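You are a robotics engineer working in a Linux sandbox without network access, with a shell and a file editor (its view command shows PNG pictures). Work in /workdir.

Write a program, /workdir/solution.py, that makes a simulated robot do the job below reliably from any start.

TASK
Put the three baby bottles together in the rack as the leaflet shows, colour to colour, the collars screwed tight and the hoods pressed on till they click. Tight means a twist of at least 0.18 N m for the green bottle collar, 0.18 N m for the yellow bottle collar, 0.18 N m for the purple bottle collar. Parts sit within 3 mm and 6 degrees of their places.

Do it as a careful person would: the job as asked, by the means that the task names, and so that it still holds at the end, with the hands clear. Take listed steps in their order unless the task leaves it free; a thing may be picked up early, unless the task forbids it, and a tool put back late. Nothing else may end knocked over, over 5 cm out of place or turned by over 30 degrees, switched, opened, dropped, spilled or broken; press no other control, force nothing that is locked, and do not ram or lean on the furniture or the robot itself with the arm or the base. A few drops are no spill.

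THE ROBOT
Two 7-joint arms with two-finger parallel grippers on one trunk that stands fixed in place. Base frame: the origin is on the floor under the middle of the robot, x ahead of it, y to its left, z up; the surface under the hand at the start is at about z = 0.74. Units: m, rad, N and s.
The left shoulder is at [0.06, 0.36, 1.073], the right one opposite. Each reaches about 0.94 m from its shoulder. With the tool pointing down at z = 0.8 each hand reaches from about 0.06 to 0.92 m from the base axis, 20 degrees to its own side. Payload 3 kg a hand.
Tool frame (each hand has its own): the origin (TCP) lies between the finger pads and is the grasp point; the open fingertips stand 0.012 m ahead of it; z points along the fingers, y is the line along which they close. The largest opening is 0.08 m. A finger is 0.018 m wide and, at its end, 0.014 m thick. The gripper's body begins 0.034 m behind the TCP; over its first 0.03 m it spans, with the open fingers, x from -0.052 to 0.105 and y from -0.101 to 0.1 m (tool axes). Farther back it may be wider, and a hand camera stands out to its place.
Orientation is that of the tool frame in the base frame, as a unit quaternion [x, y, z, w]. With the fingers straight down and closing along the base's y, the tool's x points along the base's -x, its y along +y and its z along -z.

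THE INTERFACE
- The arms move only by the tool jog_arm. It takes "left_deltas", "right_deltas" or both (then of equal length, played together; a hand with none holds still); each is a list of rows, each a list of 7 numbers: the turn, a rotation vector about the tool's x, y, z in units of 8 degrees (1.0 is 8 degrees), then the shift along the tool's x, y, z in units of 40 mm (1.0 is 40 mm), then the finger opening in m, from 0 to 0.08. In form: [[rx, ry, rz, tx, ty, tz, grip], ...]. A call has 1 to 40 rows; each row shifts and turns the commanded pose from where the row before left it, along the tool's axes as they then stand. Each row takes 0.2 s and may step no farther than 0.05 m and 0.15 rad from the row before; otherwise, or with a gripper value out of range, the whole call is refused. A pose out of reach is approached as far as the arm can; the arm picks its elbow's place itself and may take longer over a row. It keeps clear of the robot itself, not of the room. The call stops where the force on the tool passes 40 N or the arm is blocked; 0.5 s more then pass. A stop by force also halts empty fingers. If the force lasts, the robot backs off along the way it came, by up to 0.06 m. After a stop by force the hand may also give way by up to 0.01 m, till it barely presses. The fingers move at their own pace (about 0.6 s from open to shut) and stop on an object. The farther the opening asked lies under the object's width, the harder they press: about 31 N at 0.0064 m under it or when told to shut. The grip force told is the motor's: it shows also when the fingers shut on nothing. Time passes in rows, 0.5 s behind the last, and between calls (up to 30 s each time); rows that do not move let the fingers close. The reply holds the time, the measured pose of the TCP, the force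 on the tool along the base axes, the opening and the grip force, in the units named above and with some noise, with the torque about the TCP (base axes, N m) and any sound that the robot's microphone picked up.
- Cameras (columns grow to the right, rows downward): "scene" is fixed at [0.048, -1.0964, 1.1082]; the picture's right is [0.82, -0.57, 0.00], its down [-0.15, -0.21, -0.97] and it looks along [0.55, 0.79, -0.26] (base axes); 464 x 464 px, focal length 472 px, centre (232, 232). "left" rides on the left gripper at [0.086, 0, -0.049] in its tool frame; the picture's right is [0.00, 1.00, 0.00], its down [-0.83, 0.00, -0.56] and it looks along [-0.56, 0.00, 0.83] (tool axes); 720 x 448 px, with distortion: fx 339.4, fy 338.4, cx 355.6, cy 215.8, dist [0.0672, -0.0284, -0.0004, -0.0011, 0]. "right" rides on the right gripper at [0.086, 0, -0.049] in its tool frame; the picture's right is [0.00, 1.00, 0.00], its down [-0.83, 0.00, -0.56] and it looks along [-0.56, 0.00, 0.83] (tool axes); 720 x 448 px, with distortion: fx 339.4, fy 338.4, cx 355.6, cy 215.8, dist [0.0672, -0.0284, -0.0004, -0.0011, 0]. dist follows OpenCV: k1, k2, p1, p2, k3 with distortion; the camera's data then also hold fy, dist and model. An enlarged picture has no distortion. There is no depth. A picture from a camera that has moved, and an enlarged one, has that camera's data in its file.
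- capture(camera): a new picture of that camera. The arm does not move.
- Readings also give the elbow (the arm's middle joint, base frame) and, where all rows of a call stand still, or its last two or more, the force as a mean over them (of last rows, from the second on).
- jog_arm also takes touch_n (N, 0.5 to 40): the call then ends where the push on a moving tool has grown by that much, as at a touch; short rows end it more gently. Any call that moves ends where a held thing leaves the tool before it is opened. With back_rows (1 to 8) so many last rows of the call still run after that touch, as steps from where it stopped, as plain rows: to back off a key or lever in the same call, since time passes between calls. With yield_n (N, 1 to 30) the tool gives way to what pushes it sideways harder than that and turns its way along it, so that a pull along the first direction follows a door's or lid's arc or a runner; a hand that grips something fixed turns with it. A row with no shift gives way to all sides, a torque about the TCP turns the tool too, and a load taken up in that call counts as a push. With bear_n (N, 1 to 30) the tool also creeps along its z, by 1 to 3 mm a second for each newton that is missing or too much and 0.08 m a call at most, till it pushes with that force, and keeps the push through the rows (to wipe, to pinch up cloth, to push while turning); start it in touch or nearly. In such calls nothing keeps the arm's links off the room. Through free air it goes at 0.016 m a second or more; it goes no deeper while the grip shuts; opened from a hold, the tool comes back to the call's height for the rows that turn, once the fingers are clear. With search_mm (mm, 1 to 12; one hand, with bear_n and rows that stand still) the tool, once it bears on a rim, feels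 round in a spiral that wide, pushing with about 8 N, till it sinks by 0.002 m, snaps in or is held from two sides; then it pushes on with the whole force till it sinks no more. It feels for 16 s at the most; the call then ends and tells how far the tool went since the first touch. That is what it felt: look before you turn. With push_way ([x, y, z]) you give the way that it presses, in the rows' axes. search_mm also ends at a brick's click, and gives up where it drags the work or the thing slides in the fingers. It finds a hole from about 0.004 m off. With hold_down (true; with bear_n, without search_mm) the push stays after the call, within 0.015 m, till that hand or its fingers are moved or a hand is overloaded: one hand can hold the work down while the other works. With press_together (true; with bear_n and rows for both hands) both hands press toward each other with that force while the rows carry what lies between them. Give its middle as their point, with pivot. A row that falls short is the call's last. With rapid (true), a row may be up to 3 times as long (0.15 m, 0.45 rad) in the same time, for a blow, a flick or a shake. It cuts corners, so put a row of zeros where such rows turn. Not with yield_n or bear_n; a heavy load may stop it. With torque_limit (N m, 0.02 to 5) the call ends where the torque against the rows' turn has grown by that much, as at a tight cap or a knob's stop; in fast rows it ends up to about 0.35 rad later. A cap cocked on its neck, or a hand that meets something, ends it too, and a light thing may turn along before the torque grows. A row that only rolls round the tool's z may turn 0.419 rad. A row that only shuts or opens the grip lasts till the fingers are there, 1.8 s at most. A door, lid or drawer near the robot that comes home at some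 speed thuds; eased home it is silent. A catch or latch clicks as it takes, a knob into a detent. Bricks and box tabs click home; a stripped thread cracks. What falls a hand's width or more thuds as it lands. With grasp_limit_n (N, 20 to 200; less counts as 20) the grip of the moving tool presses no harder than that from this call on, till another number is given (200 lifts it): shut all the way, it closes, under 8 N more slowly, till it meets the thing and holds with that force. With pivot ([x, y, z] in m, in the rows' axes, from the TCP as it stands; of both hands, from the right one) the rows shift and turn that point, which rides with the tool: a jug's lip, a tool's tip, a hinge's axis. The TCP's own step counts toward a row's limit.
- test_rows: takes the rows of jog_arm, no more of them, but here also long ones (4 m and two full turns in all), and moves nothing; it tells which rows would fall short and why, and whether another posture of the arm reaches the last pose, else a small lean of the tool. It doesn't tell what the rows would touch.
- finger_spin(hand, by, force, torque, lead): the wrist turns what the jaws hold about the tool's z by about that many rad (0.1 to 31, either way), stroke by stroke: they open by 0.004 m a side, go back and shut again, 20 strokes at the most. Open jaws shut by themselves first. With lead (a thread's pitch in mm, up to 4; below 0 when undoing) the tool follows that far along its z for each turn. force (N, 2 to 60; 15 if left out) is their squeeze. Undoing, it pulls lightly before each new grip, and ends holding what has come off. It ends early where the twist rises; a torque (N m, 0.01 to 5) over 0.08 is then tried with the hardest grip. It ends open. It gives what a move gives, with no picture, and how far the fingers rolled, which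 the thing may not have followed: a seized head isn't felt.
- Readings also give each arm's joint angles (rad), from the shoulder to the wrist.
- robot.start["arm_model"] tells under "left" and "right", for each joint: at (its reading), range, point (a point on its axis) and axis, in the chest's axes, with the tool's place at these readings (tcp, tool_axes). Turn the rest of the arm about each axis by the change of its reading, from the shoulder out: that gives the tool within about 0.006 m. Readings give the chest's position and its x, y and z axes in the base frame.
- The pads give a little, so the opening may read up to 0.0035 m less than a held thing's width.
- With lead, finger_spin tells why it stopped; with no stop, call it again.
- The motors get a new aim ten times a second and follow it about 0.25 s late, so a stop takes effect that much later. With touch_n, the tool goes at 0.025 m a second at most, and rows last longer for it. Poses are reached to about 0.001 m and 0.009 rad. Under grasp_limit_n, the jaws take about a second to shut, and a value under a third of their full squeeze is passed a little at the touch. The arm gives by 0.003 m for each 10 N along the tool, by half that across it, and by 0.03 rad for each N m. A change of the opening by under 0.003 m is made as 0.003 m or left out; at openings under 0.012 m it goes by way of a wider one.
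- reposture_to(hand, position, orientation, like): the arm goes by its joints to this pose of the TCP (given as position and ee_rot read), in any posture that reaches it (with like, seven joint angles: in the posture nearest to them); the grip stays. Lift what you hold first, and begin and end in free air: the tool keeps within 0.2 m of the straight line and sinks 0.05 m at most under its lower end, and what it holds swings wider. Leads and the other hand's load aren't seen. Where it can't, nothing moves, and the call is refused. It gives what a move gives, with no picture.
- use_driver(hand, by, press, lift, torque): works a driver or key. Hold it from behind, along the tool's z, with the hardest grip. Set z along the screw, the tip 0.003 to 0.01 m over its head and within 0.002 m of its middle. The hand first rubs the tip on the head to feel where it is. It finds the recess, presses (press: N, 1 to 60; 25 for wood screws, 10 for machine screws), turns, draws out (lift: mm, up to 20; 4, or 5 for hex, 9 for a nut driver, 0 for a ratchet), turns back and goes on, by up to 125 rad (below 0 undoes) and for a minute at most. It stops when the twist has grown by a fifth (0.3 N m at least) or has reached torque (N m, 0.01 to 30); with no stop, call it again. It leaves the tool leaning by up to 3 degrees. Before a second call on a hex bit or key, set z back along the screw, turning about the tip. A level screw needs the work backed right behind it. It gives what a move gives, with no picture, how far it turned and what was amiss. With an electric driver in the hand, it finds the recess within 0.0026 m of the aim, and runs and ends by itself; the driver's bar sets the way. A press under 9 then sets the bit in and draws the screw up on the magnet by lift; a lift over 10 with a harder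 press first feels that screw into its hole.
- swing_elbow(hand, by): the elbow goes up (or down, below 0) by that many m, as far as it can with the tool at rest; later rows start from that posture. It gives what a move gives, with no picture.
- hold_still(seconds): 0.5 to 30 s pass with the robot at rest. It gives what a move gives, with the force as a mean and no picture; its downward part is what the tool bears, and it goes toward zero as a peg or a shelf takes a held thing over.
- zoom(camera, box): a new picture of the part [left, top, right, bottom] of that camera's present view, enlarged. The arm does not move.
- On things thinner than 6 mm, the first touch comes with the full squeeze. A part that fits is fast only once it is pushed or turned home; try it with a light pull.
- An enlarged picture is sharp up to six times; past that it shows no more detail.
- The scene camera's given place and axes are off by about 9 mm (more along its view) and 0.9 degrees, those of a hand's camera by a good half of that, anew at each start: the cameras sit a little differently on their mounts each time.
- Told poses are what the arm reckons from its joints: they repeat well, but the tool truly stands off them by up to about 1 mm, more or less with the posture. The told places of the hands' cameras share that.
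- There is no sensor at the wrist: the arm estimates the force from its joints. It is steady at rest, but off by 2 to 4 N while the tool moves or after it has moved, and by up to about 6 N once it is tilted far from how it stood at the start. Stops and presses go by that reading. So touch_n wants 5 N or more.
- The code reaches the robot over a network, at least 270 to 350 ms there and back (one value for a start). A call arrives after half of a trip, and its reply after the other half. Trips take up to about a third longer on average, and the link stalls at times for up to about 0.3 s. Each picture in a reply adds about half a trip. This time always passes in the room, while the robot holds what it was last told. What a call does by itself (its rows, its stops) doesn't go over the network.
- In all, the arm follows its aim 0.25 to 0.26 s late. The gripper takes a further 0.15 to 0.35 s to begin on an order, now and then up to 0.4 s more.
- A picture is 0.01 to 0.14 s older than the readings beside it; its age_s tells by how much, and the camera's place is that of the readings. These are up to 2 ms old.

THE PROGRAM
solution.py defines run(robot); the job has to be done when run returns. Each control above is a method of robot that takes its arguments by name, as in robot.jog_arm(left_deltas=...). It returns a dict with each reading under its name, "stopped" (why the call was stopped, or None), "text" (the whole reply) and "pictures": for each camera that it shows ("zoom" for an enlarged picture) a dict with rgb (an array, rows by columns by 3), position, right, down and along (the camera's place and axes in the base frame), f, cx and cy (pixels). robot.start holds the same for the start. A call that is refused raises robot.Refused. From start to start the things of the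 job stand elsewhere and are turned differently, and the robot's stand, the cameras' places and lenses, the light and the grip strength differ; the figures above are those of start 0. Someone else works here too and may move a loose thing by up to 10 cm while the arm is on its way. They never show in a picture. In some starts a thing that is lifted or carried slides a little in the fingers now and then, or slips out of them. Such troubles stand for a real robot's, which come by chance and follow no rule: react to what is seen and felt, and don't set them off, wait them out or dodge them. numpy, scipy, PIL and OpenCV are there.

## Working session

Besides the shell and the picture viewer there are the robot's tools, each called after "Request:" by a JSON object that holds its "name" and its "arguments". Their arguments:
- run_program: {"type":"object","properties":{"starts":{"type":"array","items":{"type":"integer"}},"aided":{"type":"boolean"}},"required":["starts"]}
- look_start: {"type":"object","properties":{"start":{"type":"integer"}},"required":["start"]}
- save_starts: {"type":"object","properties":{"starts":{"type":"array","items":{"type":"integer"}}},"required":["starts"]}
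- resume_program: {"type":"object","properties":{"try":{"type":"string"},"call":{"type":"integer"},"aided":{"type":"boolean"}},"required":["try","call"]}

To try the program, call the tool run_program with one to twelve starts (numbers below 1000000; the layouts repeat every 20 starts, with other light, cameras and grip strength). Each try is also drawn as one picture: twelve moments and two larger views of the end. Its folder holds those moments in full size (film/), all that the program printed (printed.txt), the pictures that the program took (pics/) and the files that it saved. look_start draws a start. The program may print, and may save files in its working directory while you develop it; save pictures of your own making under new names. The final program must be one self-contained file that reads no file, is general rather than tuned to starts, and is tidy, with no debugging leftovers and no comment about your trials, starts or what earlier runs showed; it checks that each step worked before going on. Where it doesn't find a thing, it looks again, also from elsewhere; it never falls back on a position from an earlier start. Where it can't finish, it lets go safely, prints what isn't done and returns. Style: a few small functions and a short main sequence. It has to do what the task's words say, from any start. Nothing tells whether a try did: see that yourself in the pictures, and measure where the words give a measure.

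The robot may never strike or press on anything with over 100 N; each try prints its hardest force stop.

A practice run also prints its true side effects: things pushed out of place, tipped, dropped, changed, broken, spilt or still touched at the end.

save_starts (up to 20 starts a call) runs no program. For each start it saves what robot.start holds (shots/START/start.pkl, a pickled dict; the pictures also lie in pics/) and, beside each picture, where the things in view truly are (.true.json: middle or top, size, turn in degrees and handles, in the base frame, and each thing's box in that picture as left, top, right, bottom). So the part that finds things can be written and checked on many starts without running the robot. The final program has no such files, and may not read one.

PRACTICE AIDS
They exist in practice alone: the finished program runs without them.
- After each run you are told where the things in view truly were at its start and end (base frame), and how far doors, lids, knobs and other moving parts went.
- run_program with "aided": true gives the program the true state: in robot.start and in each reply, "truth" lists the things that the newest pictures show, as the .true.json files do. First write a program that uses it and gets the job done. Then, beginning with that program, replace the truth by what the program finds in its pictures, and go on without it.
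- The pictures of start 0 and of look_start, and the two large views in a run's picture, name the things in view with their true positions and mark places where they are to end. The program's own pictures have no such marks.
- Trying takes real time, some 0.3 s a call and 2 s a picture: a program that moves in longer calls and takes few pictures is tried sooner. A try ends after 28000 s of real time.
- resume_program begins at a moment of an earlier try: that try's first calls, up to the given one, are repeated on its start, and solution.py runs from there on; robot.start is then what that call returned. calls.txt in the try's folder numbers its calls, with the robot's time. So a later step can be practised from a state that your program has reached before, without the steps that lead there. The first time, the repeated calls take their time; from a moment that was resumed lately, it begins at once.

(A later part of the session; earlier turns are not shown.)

```bash
cd /workdir && wc -l src/*.py dev/*.py && cat src/10_head.py src/20_shapes.py src/30_views.py
```

```text
    52 src/10_head.py
    82 src/20_shapes.py
   168 src/30_views.py
   174 src/40_find.py
   162 src/50_arm.py
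   191 src/60_plan.py
   190 src/70_job.py
   398 src/80_steps.py
    88 src/90_main.py
    45 dev/ba.py
    79 dev/base.py
    10 dev/data.py
    27 dev/dry.py
    14 dev/e1.py
     9 dev/e10.py
    17 dev/e2.py
    20 dev/e3.py
    37 dev/e4.py
    14 dev/e5.py
    19 dev/e6.py
    20 dev/e7.py
    25 dev/e8.py
    22 dev/e9.py
     5 dev/ed.py
    66 dev/hook.py
    22 dev/ortho.py
    60 dev/per.py
    20 dev/resume.py
    39 dev/survey.py
    12 dev/t1.py
    50 dev/vw.py
    22 dev/x1.py
    12 dev/x_teat.py
  2171 total
"""Assemble three baby bottles in their rack, in the order of the leaflet.

The hand cameras find every part by its colour and outline. The hand nearer to
the rack does all the fitting; the other one passes over what is out of its reach.
Lengths are in m and angles in rad, except in the drawings, which are in mm.
"""
import heapq
from collections import Counter
from contextlib import suppress
from dataclasses import dataclass, field, replace
from functools import cache
from itertools import permutations, product

import cv2
import numpy as np
from scipy.ndimage import gaussian_filter1d, maximum_filter1d
from scipy.spatial.transform import Rotation

MM, DEG = 0.001, np.pi / 180
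TABLE = 0.74
COLOURS = ("green", "yellow", "purple")


# ---------------------------------------------------------------- geometry

def shift(x=0.0, y=0.0, z=0.0):
    pose = np.eye(4)
    pose[:3, 3] = x, y, z
    return pose


def turn(x=0.0, y=0.0, z=0.0):
    pose = np.eye(4)
    pose[:3, :3] = Rotation.from_rotvec([x, y, z]).as_matrix()
    return pose


def moved(pose, points):
    return np.asarray(points) @ pose[:3, :3].T + pose[:3, 3]


def heading(vector):
    return np.arctan2(vector[1], vector[0])


def wrapped(angle, period=2 * np.pi):
    return (angle + period / 2) % period - period / 2


def ramp(value, zero, one):
    return np.clip((value - zero) / (one - zero), 0, 1)


# ---------------------------------------------------------------- drawings (mm)
# A shape is a list of (paint, convex pieces); paint None is the thing's own colour.
# A piece of four corners is a patch, seen only from the side where they run anticlockwise.

def round_piece(*circles, sides=32, y=0.0):
    """Convex body of revolution through (radius, height) circles."""
    angles = np.linspace(0, 2 * np.pi, sides, endpoint=False)
    return np.array([[r * np.cos(a), y + r * np.sin(a), z] for r, z in circles for a in angles]) * MM


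def box(xs, ys, zs):
    return np.array(list(product(xs, ys, zs))) * MM


def sectors(corners, count):
    """Pieces that sweep the (radius, height) corners once round the axis."""
    step = 2 * np.pi / count
    return [np.array([[r * np.cos(a), r * np.sin(a), z]
                      for a, order in ((k * step, -1), (k * step + step, 1)) for r, z in corners[::order]]) * MM
            for k in range(count)]


def handle_ring():
    legs = [[(25, 44), (25, 49.5), (37.7, 44), (40.2, 49.5)], [(37.7, 44), (40.2, 49.5), (44.5, 39), (50.5, 41)],
            [(44.5, 41), (50.5, 41), (46.3, 24.5), (52.3, 24.5)], [(46.3, 24.5), (52.3, 24.5), (44, 0), (50, 0)]]
    return sectors([(19, 44), (26, 44), (26, 50), (19, 50)], 24) + [
        np.array([[side * x, y, z] for x, z in leg for y in (-10, 10)]) * MM for leg in legs for side in (-1, 1)]


HOLES = (-125, 0, 125)
SHAPES = {
    "bottle": [(None, sectors([(28.1, 66.2), (28.1, 82)], 32)),
               ("clear", [round_piece((25, 0), (28, 3), (28, 86), (22, 98)), round_piece((18, 98), (18, 118))])],
    "ring": [(None, handle_ring())],
    "straw": [(None, [round_piece((3.5, 0), (3.5, 60)), round_piece((3.5, 59.5), (15.2, 73.5), (15.2, 85.5)),
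                      round_piece((18.3, 85.5), (18.3, 87.5)), round_piece((6, 87.5), (6, 99))])],
    "teat": [(None, [round_piece((18.3, 0), (18.3, 2)), round_piece((14.4, 2), (14.4, 12), (5.6, 23)),
                     round_piece((5, 23), (6, 33), (4.5, 36.5), (1, 38))])],
    "collar": [(None, [round_piece((24, 0), (24, 12)), round_piece((21.5, 12), (21.5, 19), (20.5, 20))])],
    "hood": [(None, [round_piece((23.7, 0), (22.9, 35.3), (11.9, 48))])],
    "rack": [("wood", [box((-53.5, 42.5), (-180, 180), (0, 30))]),
             ("hole", [round_piece((28.8, 30), y=y) for y in HOLES])],
    "stand": [("white", [box((-28, 28), (-80, 80), (0, 40))])],
    "leaflet": [("print", [np.vstack([box((x, x + 3), (-210, 210), (x * 1.73,)) for x in (foot, foot + 15)])
                           for foot in range(0, 150, 15)])],
}
SHAPES["capped teat"] = [(None, [round_piece((14.4, 4), (14.4, 12), (5.6, 23)), SHAPES["teat"][0][1][2]])]
MIDDLE = {"bottle": 59, "ring": 25, "straw": 49.5, "teat": 19, "collar": 10, "hood": 24}
# Ways to rest on the table, as turns about the part's x and y in degrees.
RESTS = {"bottle": [(0, 0), (0, 90)], "ring": [(0, 0), (0, 180), (70, 0)], "straw": [(0, 80)],
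         "teat": [(0, 0), (0, 112)], "collar": [(0, 0), (0, 180), (0, 90)], "hood": [(0, 0), (0, 92)]}


def finger_pieces(opening):
    """The two fingers in the tool frame."""
    section = [(0, 12), (0, -6), (14, 12), (27, -21), (27, -34), (11, -34)]
    return [np.array([[x, side * (opening / 2 / MM + y), z] for y, z in section for x in (-10, 10)]) * MM
            for side in (-1, 1)]


@dataclass(eq=False)
class Thing:
    kind: str
    colour: str = None
    pose: np.ndarray = field(default_factory=shift)
    askew: bool = False  # it leans or lies on something other than the table

    def __str__(self):
        return f"{self.colour} {self.kind}"

    def corners(self):
        return moved(self.pose, np.vstack([piece for _, pieces in SHAPES[self.kind] for piece in pieces]))

    def middle(self):
        return moved(self.pose, [0, 0, MIDDLE.get(self.kind, 0) * MM])

    def top(self):
        return self.corners()[:, 2].max()

    def lean(self):
        return np.arccos(np.clip(self.pose[2, 2], -1, 1))

# ---------------------------------------------------------------- pictures

def paint_maps(rgb):
    """For each paint, how surely each pixel shows it (0 to 1)."""
    level = np.log(rgb + 8)
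    red, blue = level[..., 0] - level[..., 1], level[..., 2] - level[..., 1]
    brown = (red > 0.08) & (red < 0.4) & (blue > -0.3) & (blue < -0.08)
    table = np.median(rgb[brown] if brown.mean() > 0.01 else rgb.reshape(-1, 3), axis=0) + 1
    warmth = (rgb[..., 1] - rgb[..., 2] - table[1] + table[2]) / table[1]
    maps = {"green": ramp(red, -0.03, -0.3) * ramp(blue, 0.05, -0.08),
            "yellow": ramp(blue, -0.45, -0.7) * ramp(red, -0.2, -0.05),
            "purple": ramp(blue, 0.1, 0.3) * ramp(red, -0.08, 0.04),
            "blue": ramp(red, -0.05, -0.3) * ramp(blue, -0.06, 0.04),
            "wood": ramp(warmth, 0.02, 0.22),
            "clear": ramp(blue - red - np.log((table[2] + 8) / (table[0] + 8)), 0.04, 0.26)}
    maps["beige"] = maps["wood"] * (1 - maps["yellow"]) * ramp(red, -0.05, 0.03)
    maps["white"] = ramp(blue - red, -0.25, -0.1) * ramp(rgb[..., 2] / table[2], 1.1, 1.6)
    maps["print"] = np.maximum.reduce([maps[name] for name in ("white", "wood", "green", "purple")])
    maps["hole"] = 1 - maps["wood"]
    return {name: image.astype(np.float32) for name, image in maps.items()}


class View:
    """One undistorted picture of a hand camera. `eye.pose` is how that camera sits on its mount."""

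    def __init__(self, picture, eye, tool, opening):
        self.eye, self.f, self.centre = eye, picture["f"], np.array([picture["cx"], picture["cy"]]) - 0.5
        lens = np.array([[self.f, 0, self.centre[0]], [0, self.f, self.centre[1]], [0, 0, 1]])
        real = lens.copy()
        real[1, 1] = picture.get("fy", self.f)
        rgb = cv2.GaussianBlur(np.asarray(picture["rgb"], np.float32), (0, 0), 0.7)
        self.shape = rgb.shape[:2]
        grid = cv2.initUndistortRectifyMap(real, np.array(picture.get("dist", np.zeros(5)), float), None, lens,
                                           self.shape[::-1], cv2.CV_32FC1)
        rgb = cv2.remap(rgb, *grid, cv2.INTER_LINEAR, borderMode=cv2.BORDER_REPLICATE)
        self.paint, self.tones = paint_maps(rgb), rgb @ np.float32([[1, 0, 0.05], [-1, -1, 0.05], [0, 1, 0.05]])
        self.told = shift(*picture["position"])
        axes = np.column_stack([picture[name] for name in ("right", "down", "along")])
        self.told[:3, :3] = Rotation.from_matrix(axes).as_matrix()
        inside = cv2.remap(np.ones(self.shape, np.float32), *grid, cv2.INTER_LINEAR) > 0.99
        fingers = self.silhouette(finger_pieces(opening), tool)[0]
        self.open = (inside & (cv2.dilate(fingers, np.ones((eye.blur, eye.blur))) == 0)).astype(np.float32)

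    def camera(self):
        return self.told @ self.eye.pose

    def project(self, points):
        """Pixels and depths of points of the base frame."""
        camera = self.camera()
        local = (points - camera[:3, 3]) @ camera[:3, :3]
        depth = local[..., 2]
        return self.centre + self.f * local[..., :2] / np.maximum(depth, 0.02)[..., None], depth

    def point_at(self, pixel, height):
        """Where the ray through a pixel comes down to a height."""
        camera = self.camera()
        ray = camera[:3, :3] @ [*((pixel - self.centre) / self.f), 1]
        return camera[:3, 3] + ray * (height - camera[2, 3]) / min(ray[2], -0.05)

    @staticmethod
    def sample(image, pixels):
        pixels = pixels.astype(np.float32)
        return cv2.remap(image, pixels[..., 0], pixels[..., 1], cv2.INTER_LINEAR)

    def silhouette(self, pieces, pose):
        """Mask of some pieces, and the corners (base frame) round the outline of each."""
        points = moved(pose, np.vstack(pieces))
        pixels, depth = self.project(points)
        mask, loops, end = np.zeros(self.shape, np.uint8), [], 0
        for piece in pieces:
            start, end = end, end + len(piece)
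            flat = pixels[start:end].astype(np.float32)
            if depth[start:end].min() < 0.02 or (len(piece) == 4 and cv2.contourArea(flat, oriented=True) > 0):
                continue
            hull = cv2.convexHull(flat, returnPoints=False)[:, 0]
            cv2.fillConvexPoly(mask, np.round(flat[hull] * 16).astype(np.int32), 1, shift=4)
            loops.append(points[start + hull])
        return mask, loops

    def cover(self, thing, groups=slice(None)):
        return self.silhouette([p for _, pieces in SHAPES[thing.kind][groups] for p in pieces], thing.pose)[0]

    def hide(self, thing):
        self.open[cv2.dilate(self.cover(thing), np.ones((9, 9))) > 0] = 0

    def outline(self, pieces, pose):
        """Points about 3 pixels apart along the outline, with their pixels and outward normals."""
        mask, loops = self.silhouette(pieces, pose)
        if not mask.any():
            return np.zeros((0, 3)), np.zeros((0, 2)), np.zeros((0, 2))
        first, second = np.vstack(loops), np.vstack([np.roll(loop, -1, axis=0) for loop in loops])
        along = self.project(second)[0] - self.project(first)[0]
        length = np.linalg.norm(along, axis=1) + 1e-6
        ends = np.cumsum(length)
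        marks = np.arange(1e-3, ends[-1], 3.0)
        edge = np.searchsorted(ends, marks)
        points = second[edge] + (first - second)[edge] * ((ends[edge] - marks) / length[edge])[:, None]
        pixels, normals = self.project(points)[0], along[edge, ::-1] * [1, -1] / length[edge, None]
        outer = self.sample(mask.astype(np.float32), (pixels + 2 * normals)[None])[0] < 0.4
        return points[outer], pixels[outer], normals[outer]

    def edges(self, thing, reach, faint=True):
        """For the outline points in sight: point, normal, pixels out to the nearest edge and its strength.

        Also the share of the outline that is in sight. `faint` takes in the outline of clear plastic."""
        steps, found, total = np.arange(-reach - 3, reach + 3.01, 0.25), [np.zeros((0, 7))], 1
        for paint, pieces in (group for group in SHAPES[thing.kind] if faint or group[0] != "clear"):
            points, pixels, normals = self.outline(pieces, thing.pose)
            total += len(points)
            if len(points):
                lines = pixels[:, None] + steps[:, None] * normals[:, None]
                profile = self.sample(self.paint[paint or thing.colour], lines)
                drop = -gaussian_filter1d(profile, 4, order=1, mode="nearest")[:, 12:-12] * 11
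                best = np.argmax(drop * (1 - 0.3 * (steps[12:-12] / reach) ** 2), axis=1)
                strength = ramp(drop[np.arange(len(best)), best], 0.08, 0.45)
                contrast = np.linalg.norm(gaussian_filter1d(self.sample(self.tones, lines), 3, 1, 1), axis=2)[:, 12:-12]
                best = np.argmax(contrast * (abs(np.arange(drop.shape[1]) - best[:, None]) <= 7), axis=1)
                clear = self.sample(self.open, lines[:, 8:-8:4]).min(axis=1) > 0.99
                found.append(np.column_stack([points, normals, steps[12 + best], strength])[clear])
        found = np.vstack(found)
        return found[:, :3], found[:, 3:5], found[:, 5], found[:, 6], len(found) / total

    def support(self, thing):
        """Share of the outline in sight that lies on an edge, and the share that is in sight."""
        _, _, offset, strength, seen = self.edges(thing, 3)
        return (np.mean(strength * ramp(abs(offset), 2.5, 1.25)) if seen else 0.0), seen


@dataclass(eq=False)
class Eye:
    pose: np.ndarray = field(default_factory=shift)
    blur: int = 41  # pixels by which the fingers may show off their drawing


def fit(views, unknowns, reaches=(8, 5, 3, 2)):
    """Move things and camera mounts until the outlines lie on the edges of the pictures.

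    unknowns maps each to (frame, spread): it may shift along and turn about the axes
    of that frame by about the six spreads. The frame of a mount is the camera's own."""
    slot = {item: slice(6 * k, 6 * k + 6) for k, item in enumerate(unknowns)}
    spread = np.concatenate([spread for _, spread in unknowns.values()])
    begin, change = {item: item.pose for item in unknowns}, np.zeros(len(spread))

    def leverage(frame, points, pull):
        return np.hstack([pull @ frame[:3, :3], np.cross(points - frame[:3, 3], pull) @ frame[:3, :3]])

    for reach in np.repeat(reaches, 2):
        normal, right = np.eye(len(spread)), -change.copy()
        for view, thing in product(views, [item for item in unknowns if isinstance(item, Thing)]):
            points, normals, offset, strength, seen = view.edges(thing, reach, faint=False)
            camera, (pixels, depth) = view.camera(), view.project(points)
            slope = np.column_stack([normals * view.f, -np.sum(normals * (pixels - view.centre), axis=1)])
            pull = slope / depth[:, None] @ camera[:3, :3].T
            rows = np.zeros((len(points), len(spread)))
            rows[:, slot[thing]] = leverage(unknowns[thing][0], points, pull)
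            if view.eye in slot:
                rows[:, slot[view.eye]] = -leverage(camera, points, pull)
            rows *= spread
            weighted = rows.T * (0.25 * ramp(seen, 0.15, 0.3) * strength / (1 + (2 * offset / reach) ** 2))
            normal += weighted @ rows
            right += weighted @ offset
        change += np.linalg.solve(normal, right)
        for item, (frame, _) in unknowns.items():
            step = (change * spread)[slot[item]]
            step = shift(*step[:3]) @ turn(*step[3:])
            item.pose = begin[item] @ step if frame is None else frame @ step @ np.linalg.inv(frame) @ begin[item]
```

```bash
cd /workdir && cat src/40_find.py
```

```text
# ---------------------------------------------------------------- finding things

MOUNT_SPREAD = np.array([5 * MM, 5 * MM, 8 * MM] + [0.6 * DEG] * 3)
WORK_AREA = (0.2, -0.95), (1.05, 0.95)
# The plan by which each fixture is found: its height, front, back (None if hidden) and half length in mm.
FIXTURES = {"rack": (30, -53.5, 42.5, 180), "leaflet": (0, 0, None, 210), "stand": (40, -28, 28, 80)}
PARTS = [(kind, colour) for kind in ("bottle", "ring", "collar", "hood") for colour in COLOURS]
PARTS += [("straw", "blue"), ("teat", "beige")] * 3


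def freedom(thing, doubt=0.01):
    """How a resting thing may be off its supposed pose, for fit()."""
    frame = shift(*thing.middle()) @ turn(z=heading(thing.pose[:3, 2]))
    if thing.askew:
        return frame, np.array([doubt / 3] * 3 + [6 * DEG] * 3)
    lying = abs(thing.pose[2, 2]) < 0.9
    rocks, spins = lying and thing.kind in ("straw", "ring", "teat"), lying or thing.kind in ("ring", *FIXTURES)
    return frame, np.array([doubt, doubt, rocks * MM, 0, rocks * 2 * DEG, spins * 20 * DEG])


def find_fixture(kind, views, known):
    """Match a fixture to the plan that the pictures give at its height. All stand near the first one."""
    height, front, back, half = FIXTURES[kind]
    cell = 4
    xs, ys = (np.arange(low, high + 0.1, cell * MM) for low, high in zip(*WORK_AREA))
    grid = np.stack(np.meshgrid(xs, ys, TABLE + height * MM, indexing="ij"), axis=-1)[:, :, 0]
    count, total = np.zeros((2, *grid.shape[:2]), np.float32)
    for view in views:
        pixels, sight = view.project(grid)[0], view.open.copy()
        for thing in known:
            sight[view.cover(thing) > 0] = 0
        count += view.sample(sight, pixels)
        total += view.sample(sight * view.paint[SHAPES[kind][0][0]], pixels)
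    near = np.linalg.norm(grid - known[0].middle(), axis=-1) < 0.5 if known else 1
    plan, matches, (x, y) = total / (count + 0.3), [], np.mgrid[-65:66, -65:66] * cell
    for yaw in np.arange(-90, 90, 3) * DEG:
        across, along = x * np.cos(yaw) + y * np.sin(yaw), y * np.cos(yaw) - x * np.sin(yaw)
        beyond = np.maximum.reduce([front - across, across - (back or np.inf), abs(along) - half])
        band = (abs(beyond) < 25) & (across < (back or 25) + 25)
        inner, outer = band & (beyond < 0), band & (beyond > 0)
        match = near * cv2.filter2D(plan, -1, inner / inner.sum() - outer / outer.sum())
        best = np.unravel_index(match.argmax(), match.shape)
        matches.append((match[best], *grid[best][:2], yaw))
    score, x, y, yaw = max(matches)
    thing = Thing(kind, None, shift(x, y, TABLE) @ turn(z=yaw))
    fit(views, {thing: freedom(thing)}, (12, 8, 5))
    return thing, score


def either_way(rack):
    """The two poses of the rack that have the same outline."""
    return rack.pose, rack.pose @ shift(-11 * MM) @ turn(z=np.pi)


def blobs(view, paint, known):
    """Masks of the patches of one paint that no known thing accounts for. `known` may grow meanwhile."""
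    mask = cv2.morphologyEx((view.paint[paint] * view.open > 0.5).astype(np.uint8), cv2.MORPH_OPEN, np.ones((3, 3)))
    tried = np.zeros_like(mask)
    while True:
        free = mask & ~tried
        for thing in known:
            if thing.colour == paint or paint == "beige" or thing.kind == "leaflet":
                free &= ~cv2.dilate(view.cover(thing), np.ones((7, 7)))
        count, labels, stats, centres = cv2.connectedComponentsWithStats(free)
        for k in np.argsort(-stats[1:, cv2.CC_STAT_AREA]) + 1:
            place = view.point_at(centres[k], TABLE + 0.02)
            area = stats[k, cv2.CC_STAT_AREA] * (view.project(place)[1] / view.f / MM) ** 2
            if 250 < area < 9000 and np.all(place[:2] > WORK_AREA[0]) and np.all(place[:2] < WORK_AREA[1]):
                blob, before = (labels == k).astype(np.uint8), len(known)
                yield blob
                if len(known) > before:
                    break
                tried |= blob
        else:
            return


def centroid(mask):
    moments = cv2.moments(mask, True)
    return np.array([moments["m10"], moments["m01"]]) / max(moments["m00"], 1)


def guess(kind, colour, rest, view, blob):
    """The part in one way of resting, placed and turned to cover a blob best; and how well it does."""
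    thing = Thing(kind, colour, turn(rest[0] * DEG, rest[1] * DEG))
    thing.pose = shift(*-thing.middle()[:2], TABLE - thing.corners()[:, 2].min()) @ thing.pose
    resting, aim, height, trials = thing.pose, centroid(blob), thing.middle()[2], []
    symmetric = rest in ((0, 0), (0, 180))
    place, sight = view.point_at(aim, height), view.open.astype(np.uint8)
    for yaw in np.arange(0, 180 if symmetric else 360, 15) * DEG if kind == "ring" or not symmetric else (0, 0):
        for again in (True, False):
            thing.pose = shift(*place[:2]) @ turn(z=yaw) @ resting
            mask = view.cover(thing, slice(1)) & sight
            if again and mask.any():
                place = place + view.point_at(aim, height) - view.point_at(centroid(mask), height)
        trials.append((cv2.countNonZero(mask & blob) / cv2.countNonZero(mask | blob), thing.pose))
    overlap, thing.pose = max(trials, key=lambda trial: trial[0])
    return thing, overlap


def tumbled(kind, colour, view, blob, views, count=1200):
    """Poses at any angle and height in which a part fills a blob and lies within its colour in all pictures."""
    random, pieces = np.random.default_rng(0), SHAPES[kind][0][1]
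    marks = np.array([random.dirichlet(np.full(len(piece), 1 / len(piece))) @ piece for piece in (pieces * 48)[:48]])
    centre, marks = marks.mean(axis=0), marks - marks.mean(axis=0)
    rim = random.choice(np.argwhere(blob > cv2.erode(blob, None))[:, ::-1], 30)
    turns = Rotation.random(count, random)
    places = np.array([view.point_at(pixel, TABLE + random.uniform(0, 0.14)) for pixel in random.choice(rim, count)])
    places -= turns.apply(random.choice(marks, count))
    gaps = [cv2.distanceTransform(np.uint8(seen.paint[colour] * seen.open < 0.4), cv2.DIST_L2, 3) for seen in views]
    for noise in np.geomspace(1, 0.1, 12):
        turns = Rotation.from_rotvec(random.normal(0, noise * 20 * DEG, (count, 3))) * turns
        places = places + random.normal(0, noise * 6 * MM, (count, 3))
        points = places[:, None] + marks @ turns.as_matrix().transpose(0, 2, 1)
        within = np.mean([seen.sample(np.exp(-gap / (12 * noise)), seen.project(points)[0]) * (points[..., 2] > TABLE)
                          for seen, gap in zip(views, gaps)], axis=(0, 2))
        pixels = view.project(points)[0] @ [1, 1j]
        filled = np.mean(ramp(abs(pixels[:, :, None] - rim @ [1, 1j]).min(axis=1), 25, 5), axis=1)
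        best = np.argsort(-within * filled)[:count // 10].repeat(10)
        turns, places = turns[best], places[best]
    for k, flip in product((0, count // 4), (0, np.pi)):
        yield shift(*places[k]) @ turn(*turns[k].as_rotvec()) @ turn(y=flip) @ shift(*-centre)


def agreement(thing, views):
    """How well the best three pictures bear out a thing's outline."""
    scores = sorted((score * min(1, seen / 0.7) for score, seen in (view.support(thing) for view in views)
                     if seen > 0.4), reverse=True)
    return np.mean(scores[:3]) if scores else 0.0


def absent(thing, views):
    """Whether the pictures show the place of a thing without its colour."""
    shares = []
    for view in views:
        mask = view.cover(thing, slice(1)) * view.open
        if mask.sum() > 60:
            shares.append(np.sum(mask * view.paint[thing.colour]) / mask.sum())
    return bool(shares) and max(shares) < 0.25


def identify(kinds, colour, blob, view, views, any_way):
    """The part that explains a blob best, and its agreement with the pictures."""
    def rated(thing):
        fit([view], {thing: freedom(thing)}, (6, 3))
        fit(views, {thing: freedom(thing)}, (5, 2))
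        score, filled = agreement(thing, views), np.mean(cv2.dilate(view.cover(thing), None)[blob > 0])
        return score + filled - 0.05 * thing.askew, score, thing

    guesses = [guess(kind, colour, rest, view, blob) for kind in kinds for rest in RESTS[kind][:None if any_way else 1]]
    found = [(0.0, 0.0, None)] + [rated(thing) for thing, overlap in guesses if overlap > 0.35]
    if any_way and max(rating[0] for rating in found) < 1.8:
        found += [rated(Thing(kind, colour, pose, askew=True))
                  for kind in kinds for pose in tumbled(kind, colour, view, blob, views)]
    if DEBUG and len(found)>1: print(colour, view.point_at(centroid(blob), TABLE+.02).round(3), [(t.kind, 'A'*t.askew, int(t.lean()/DEG), float(round(r, 2)), float(round(s, 2))) for r, s, t in sorted(found[1:], key=lambda p:-p[0])[:4]])
    return max(found, key=lambda rating: rating[0])[1:]


def find_parts(wanted, views, known, sure, any_way):
    """Look for the wanted (kind, colour) parts among what the known things don't account for."""
    wanted, things = list(wanted), list(known)
    for view, colour in product(views, sorted({colour for _, colour in wanted})):
        for blob in blobs(view, colour, things):
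            if all(paint != colour for _, paint in wanted):
                break
            kinds = sorted({kind for kind, paint in (wanted if any_way else PARTS) if paint == colour})
            score, thing = identify(kinds, colour, blob, view, views, any_way)
            if score > sure and (thing.kind, colour) in wanted and all(
                    np.linalg.norm(thing.middle() - other.middle()) > 0.008 for other in things):
                things.append(thing)
                wanted.remove((thing.kind, colour))
    return things[len(known):]
DEBUG=0
```

```bash
cd /workdir && cat src/50_arm.py src/60_plan.py
```

```text
# ---------------------------------------------------------------- the arms
# A stance is (x, y, z, yaw, tilt, bank) of the tool. With the angles at 0 the fingers point down and the
# camera is on the robot's side. Tilt swings the fingers away from the camera; bank lifts one of them.

UP = np.array([0, 0, 1.0, 0, 0, 0])
HIGH = TABLE + 0.38  # above everything on the table
WIDE_OPEN = 0.08


class Trouble(Exception):
    """A step didn't work as it should."""


class Dropped(Trouble):
    """A held part left the fingers."""


def stance_at(place, yaw, tilt=0.0):
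    return np.array([*place, yaw, tilt, 0])


def tool_pose(stance):
    pose = shift(*stance[:3])
    pose[:3, :3] = Rotation.from_euler("ZXY", [stance[3], stance[5], np.pi - stance[4]]).as_matrix()
    return pose


def stance_of(tool, near_yaw=0.0):
    yaw = near_yaw + wrapped(heading(tool[:3, 1]) - np.pi / 2 - near_yaw)
    return np.array([*tool[:3, 3], yaw, np.arctan2(-tool[2, 0], -tool[2, 2]), np.arcsin(tool[2, 1])])


class Arm:
    def __init__(self, robot, name):
        self.robot, self.name, self.side = robot, name, 1 if name == "left" else -1
        model = robot.start["arm_model"][name]
        self.shoulder, self.roll_range = np.add(robot.start["chest position"], model["point"][0]), model["range"][6]
        self.home = stance_at((0.36, self.side * 0.58, HIGH), 0)
        self.reply, self.opening, self.eye = robot.start, WIDE_OPEN, Eye()
        self.hold, self.clicked = None, False

    def read(self, what):
        return np.array(self.reply[f"{self.name}_{what}"])

    def grips(self):
        return self.read("gripper_width") > 0.003 and self.read("gripper_force") > 1.5

    def tool(self):
        return shift(*self.read("position")) @ turn(*Rotation.from_quat(self.read("ee_rot")).as_rotvec())

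    def stance(self):
        tool = self.tool()
        return stance_of(tool, heading(tool[:3, 3] - self.shoulder) + self.side * self.read("joint angles")[6])

    def yaw_range(self, position):
        """Between which yaws the wrist can roll with the tool at a position."""
        rolls = np.sort(self.side * np.array(self.roll_range)) + [0.2, -0.2]
        return heading(position[:3] - self.shoulder) + rolls

    def strain(self, stance):
        """How awkward a stance is by the arm's stretch and sweep and the wrist's roll and bend; infinite out of reach."""
        tool = tool_pose(stance)
        flange = moved(tool, [0, 0, -0.207]) - self.shoulder
        across = flange - flange @ tool[:3, 2] * tool[:3, 2]
        wrist = flange - 0.088 * across / np.linalg.norm(across)
        span, bearing = np.linalg.norm(wrist), heading(flange)
        low, high = self.yaw_range(flange + self.shoulder)
        if not (0.2 < span < 0.715 and low < stance[3] < high):
            return np.inf
        forearm = np.arccos((span ** 2 + 0.0476) / (0.786 * span)) - np.arcsin(wrist[2] / span) + 12 * DEG
        bend = np.arctan2(-tool[2, 2], tool[:2, 2] @ [np.cos(bearing), np.sin(bearing)]) - forearm
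        return (30 * max(0, span - 0.69, 0.225 - span) + 2 * max(0, -self.side * bearing - 0.7)
                + 0.15 * abs(stance[3] - bearing) + 8 * max(0, -18 * DEG - bend))

    def rows(self, stances, step, spin):
        tool, last, rows = self.tool(), self.stance(), []
        for goal in stances:
            change = goal - last
            count = int(np.ceil(max(np.linalg.norm(change[:3]) / step, np.linalg.norm(change[3:]) / spin, 1)))
            for share in np.arange(1, count + 1) / count:
                after = tool_pose(last + share * change)
                row = np.linalg.inv(tool) @ after
                rows.append([*Rotation.from_matrix(row[:3, :3]).as_rotvec() / (8 * DEG), *row[:3, 3] / 0.04])
                tool = after
            last = goal
        return rows

    def deltas(self, rows):
        return {f"{self.name}_deltas": [[*map(float, row), float(self.opening)] for row in rows]}

    def reaches(self, *stances):
        return "fall short" not in self.robot.test_rows(**self.deltas(self.rows(stances, 0.2, 0.6)))["text"]

    def jog(self, rows, **options):
        """Play rows; tells whether they ran to their end."""
        for first in range(0, len(rows), 40):
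            self.reply = self.robot.jog_arm(**self.deltas(rows[first:first + 40]), **options)
            self.clicked |= "snap" in self.reply["text"]
            if self.hold:
                self.hold.part.pose = self.tool() @ self.hold.grip
                if not self.grips():
                    raise Dropped(f"the {self.hold.part} left the fingers")
            if self.reply["stopped"]:
                return False
        return True

    def move(self, *stances):
        """Go through stances in free air."""
        for _ in range(3):
            if not self.jog(self.rows(stances, 0.048, 0.125)):
                raise Trouble(f"the {self.name} arm was stopped: {self.reply['stopped']}")
            error = self.stance() - stances[-1]
            if np.linalg.norm(error[:3]) < 3 * MM and np.linalg.norm(error[3:]) < DEG:
                return
            stances = stances[-1:]
        raise Trouble(f"the {self.name} arm fell short")

    def slide(self, steps, **options):
        """Shift the tool by some short vectors of the base frame, one to a row."""
        return self.jog([[0, 0, 0, *step / 0.04] for step in steps @ self.tool()[:3, :3]], **options)

    def nudge(self, vector, step=0.02, **options):
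        count = int(np.ceil(max(np.linalg.norm(vector) / step, 1)))
        return self.slide(np.tile(vector, (count, 1)) / count, **options)

    def roll(self, angle, step=0.4, **options):
        """Turn the tool about its own axis, clockwise as seen from above."""
        count = int(np.ceil(max(abs(angle) / step, 1)))
        return self.jog([[0, 0, angle / count / (8 * DEG), 0, 0, 0]] * count, **options)

    def wait(self, rows=1, **options):
        return self.jog([[0] * 6] * rows, **options)

    def ease_off(self):
        """Rise until the tool no longer pushes down."""
        for _ in range(5):
            push = self.read("ft_force")[2]
            if push > 4:
                self.nudge([0, 0, push / 2800])

    def shut(self, opening=0.0, squeeze=200):
        """Close the jaws; tells how wide they stay on something, in mm."""
        self.opening = opening
        self.wait(grasp_limit_n=squeeze)
        return self.grips() * float(self.read("gripper_width")) / MM

    def open(self, opening):
        self.hold, self.opening = None, opening
        self.wait()

    def let_go(self, opening):
        """Open the jaws and draw them away, first along the fingers."""
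        with suppress(Dropped):
            self.ease_off()
        self.open(opening)
        self.slide(np.array([-0.014 * self.tool()[:3, 2]] * 2 + [[0, 0, 0.014]] * 2))

    def look(self):
        picture = self.robot.capture(camera=self.name)["pictures"][self.name]
        return View(picture, self.eye, self.tool(), float(self.read("gripper_width")))


# ---------------------------------------------------------------- ways to hold a part

@dataclass
class Handling:
    """In mm and N: where the pads take a part and how it goes on, by heights above the bottle's foot."""
    pads: float           # height of the pads' middle on the part
    widths: tuple         # between which the jaws stop on it
    openings: tuple       # of the jaws as they come and go: roomy, and narrow
    lead: float           # height on the part of the rim that has to find its way
    entry: float          # the part's foot when that rim arrives
    seat: float           # the part's foot when it is in place
    leeway: float = 3     # by how much the hand may stop short of that
    sway: float = 0       # radius of the circles that help it past an edge
    closing: float = 0    # the opening asked to hold it
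    squeeze: float = 200
    soft: bool = False


HANDLING = {"bottle": Handling(109, (32, 39), (60, 46), 0, 22, 0),
            "ring": Handling(47, (48, 53), (72, 61), 44, 74, 54),
            "straw": Handling(89.5, (9, 13), (48, 24), 73, 50, 32.5),
            "teat": Handling(13, (20, 30), (52, 44), 0, 131, 120, leeway=6, sway=1.5, closing=22, soft=True),
            "collar": Handling(14, (40, 49), (66, 56), 0, 122, 111, leeway=1.3, sway=1.5),
            "hood": Handling(22, (40, 49), (66, 56), 0, 124, 116, squeeze=20, soft=True)}
ORDER = list(HANDLING)
HOVER = 0.06
MOST_TILT, MOST_BANK = 55 * DEG, 20 * DEG


@dataclass(eq=False)
class Hold:
    """The jaws on a part, and a stance in which an arm might take or leave it so."""
    cost: float
    grip: np.ndarray      # the part's pose in the tool frame
    opening: float
    widths: tuple
    fits: bool            # whether the part can go onto a bottle in this hold
    part: Thing = None
    arm: Arm = None
    stance: np.ndarray = None
    sight: tuple = None   # how the camera saw the part when the jaws had shut

    def __lt__(self, other):
        return self.cost < other.cost


@cache
def hand_points(opening):
    """Points on the faces of the hand that look along the fingers."""
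    half = opening / 2 / MM
    faces = [(-9, 9, half + 14, 12), (-10, 10, half + 19, -2), (-11, 11, half + 27, -16), (-19, 19, 101, -34),
             (-52, -30, 17, -45), (75, 110, 13, -49), (30, 75, 6, -68), (-45, 45, 100, -108), (-80, 80, 80, -170)]
    return np.vstack([box(np.linspace(x0, x1, int((x1 - x0) / cell) + 2), np.linspace(-y, y, int(2 * y / cell) + 2), (z,))
                      for x0, x1, y, z in faces for cell in [6 if z > -60 else 20]])


def upright_tilt(grip):
    """The tilt of the tool at which a held part stands upright."""
    return np.arctan2(-grip[0, 2], -grip[2, 2])


def lowered(kind, grip, tilt, spot=(0, 0), yaw=0.0):
    """The stance in which a held part touches the table at a spot."""
    held = Thing(kind, None, tool_pose(stance_at((0, 0, 0), yaw, tilt)) @ grip)
    return stance_at((*(spot - held.middle()[:2]), TABLE - held.corners()[:, 2].min()), yaw, tilt)


def put_down_tilts(kind, grip):
    """The tool's tilt at which a held part rests on the table the usual way, and the nearest that the hand has room for."""
    ideal = min((wrapped(upright_tilt(grip) + sign * RESTS[kind][0][1] * DEG) for sign in (-1, 1)), key=abs)
    for tilt in np.linspace(np.clip(ideal, -MOST_TILT, MOST_TILT), 0, 15):
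        if moved(tool_pose(lowered(kind, grip, tilt)), hand_points(0.02))[:, 2].min() > TABLE + 2.5 * MM:
            break
    return ideal, tilt


def pad_places(kind, slant):
    """Where the pads can take a part with the fingers at a slant to its axis.

    Each is the point between them on the part, how far out along the fingers that lies, the turns about
    the axis that will do, the openings and widths, a cost, and whether the part can be fitted so."""
    handling, spins, angle = HANDLING[kind], np.arange(0, 360, 7.5), slant * DEG
    sizes = handling.openings, handling.widths
    if kind == "straw":
        if abs(slant) < 85:
            knob = handling.pads + 12 * np.cos(angle) + 9 * abs(np.sin(angle))
            yield (0, 0, knob), 0, spins, *sizes, abs(slant - 40) * DEG, abs(slant) <= 50
        for height in (44, 30, 16) if abs(slant) >= 60 else ():
            yield (0, 0, height), 9, spins, (36, 18), (4, 8), 1.5 - height / 88, False
    elif kind == "ring":
        for skew in (0, -15, 15, -30, 30) if abs(slant) <= 45 else ():
            yield (0, 0, handling.pads), 3, (skew, skew + 180), *sizes, abs(skew) / 30, slant == 0
        for side, spin in product((-1, 1), (-90, 90)) if abs(slant) >= 60 else ():
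            yield (side * 49, -6 * np.sign(spin * slant), 22), 3, (spin,), (24, 18), (3.5, 9), 0, False
    elif kind != "bottle" or abs(slant) <= 95:
        yield (0, 0, handling.pads), 3, spins, *sizes, 0.2 * (slant != 0), slant == 0
        if abs(slant) > 45:
            yield (0, 0, handling.pads), 8, spins, *sizes, 0.8, False


@cache
def holds_on(kind):
    """All ways to hold a kind of part, and for each the tool's pose in the part's frame."""
    holds = []
    for slant in range(-180, 180, 5):
        for point, depth, spins, openings, widths, cost, fits in pad_places(kind, slant):
            grips = [shift(z=depth * MM) @ turn(y=slant * DEG - np.pi) @ turn(z=-spin * DEG) @ shift(*np.multiply(point, -MM))
                     for spin in spins]
            ideal, tilt = put_down_tilts(kind, grips[0])
            cost += 0.3 * abs(tilt) + ((ideal - tilt) / (30 * DEG)) ** 2
            holds += [Hold(cost + extra, grip, opening * MM, widths, fits)
                      for grip in grips for opening, extra in zip(openings, (0, 0.4))]
    return holds, np.linalg.inv([hold.grip for hold in holds])


# ---------------------------------------------------------------- room for the hand

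MARGINS = np.array([3, 6, 10, 16, 25]) * MM


class Relief:
    """Height map of some things on the table, widened by each of the MARGINS."""
    CELL, CORNER, SIZE = 2.5 * MM, np.array([-0.05, -1.2]), (560, 960)

    def __init__(self, things):
        self.top = np.zeros(self.SIZE, np.float32)
        pieces = [moved(thing.pose, piece) for thing in things for _, group in SHAPES[thing.kind] for piece in group]
        for piece in sorted(pieces, key=lambda piece: piece[:, 2].max()):
            outline = cv2.convexHull(np.column_stack(self.cells(piece)[::-1]))
            cv2.fillConvexPoly(self.top, outline, float(piece[:, 2].max()))
        sizes = 2 * np.round(MARGINS / self.CELL).astype(int) + 1
        self.widened = [np.maximum(TABLE + 2 * MM, min(margin, 8 * MM) +
                                   cv2.dilate(self.top, cv2.getStructuringElement(cv2.MORPH_ELLIPSE, (size, size))))
                        for margin, size in zip(MARGINS, sizes)]

    def cells(self, points):
        cells = np.round((points[:, :2] - self.CORNER) / self.CELL)
        return tuple(np.clip(cells, 0, np.subtract(self.SIZE, 1)).astype(np.int32).T)

    def depth(self, points):
        """How deep points dip into the widest relief; below 0 if they are clear of it."""
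        return np.max(self.widened[-1][self.cells(points)] - points[:, 2])

    def clearance(self, stance, opening):
        """The widest margin that the hand keeps at a stance, and on its way straight down to it."""
        points = moved(tool_pose(stance), hand_points(opening))
        cells = self.cells(points)
        return next((margin for margin, top in zip(MARGINS[::-1], self.widened[::-1]) if np.all(top[cells] < points[:, 2])), 0)


def ranked(holds, relief):
    """Of holds in the order of their cost, those that the arm reaches clear of the relief, the best first."""
    rated = []
    for hold in holds:
        while rated and rated[0].cost < hold.cost + 0.2 + 8 * MM / MARGINS[-1]:
            yield heapq.heappop(rated)
        clearance = relief.clearance(hold.stance, hold.opening)
        for turns in (-1, 0, 1) if clearance else ():
            stance = np.array([*hold.stance[:3], wrapped(hold.stance[3]) + 2 * np.pi * turns, *hold.stance[4:]])
            strain = hold.arm.strain(stance)
            if strain < np.inf and hold.arm.strain(stance + UP * HOVER) < np.inf:
                heapq.heappush(rated, replace(hold, cost=hold.cost + strain + 8 * MM / clearance, stance=stance))
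    yield from sorted(rated)


def grasps(arm, part, relief, to_fit=False, tried=()):
    """The holds in which an arm can take a part, the best first. Those like a tool pose already tried come late."""
    holds, tools = holds_on(part.kind)
    tools = part.pose @ tools
    slope, bank = np.arccos(np.clip(-tools[:, 2, 2], -1, 1)), np.arcsin(np.clip(abs(tools[:, 2, 1]), 0, 1))
    costs = [hold.cost for hold in holds] + 0.5 * slope + 3 * bank
    for old in tried:
        alike = (tools[:, :3, 1] @ old[:3, 1]) ** 2 + ramp(tools[:, :3, 2] @ old[:3, 2], np.cos(20 * DEG), 1)
        costs += 0.7 * alike * (np.linalg.norm(tools[:, :3, 3] - old[:3, 3], axis=1) < 0.012)
    possible = (slope < MOST_TILT + DEG) & (bank < MOST_BANK)
    possible &= [not to_fit or (hold.fits and not part.askew) for hold in holds]
    return ranked((replace(holds[k], cost=costs[k], part=part, arm=arm, stance=stance_of(tools[k]))
                   for k in np.argsort(costs) if possible[k]), relief)


def first_in_reach(*rankings):
    """The best hold whose stance the robot finds no fault with, or None."""
    failed = []
    for hold in heapq.merge(*rankings):
        if len(failed) < 15 and all(np.linalg.norm((hold.stance - old) * [10, 10, 10, 1, 1, 1]) > 0.2 for old in failed):
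            if hold.arm.reaches(hold.stance + UP * 2 * HOVER, hold.stance):
                return hold
            failed.append(hold.stance)
    return None
```

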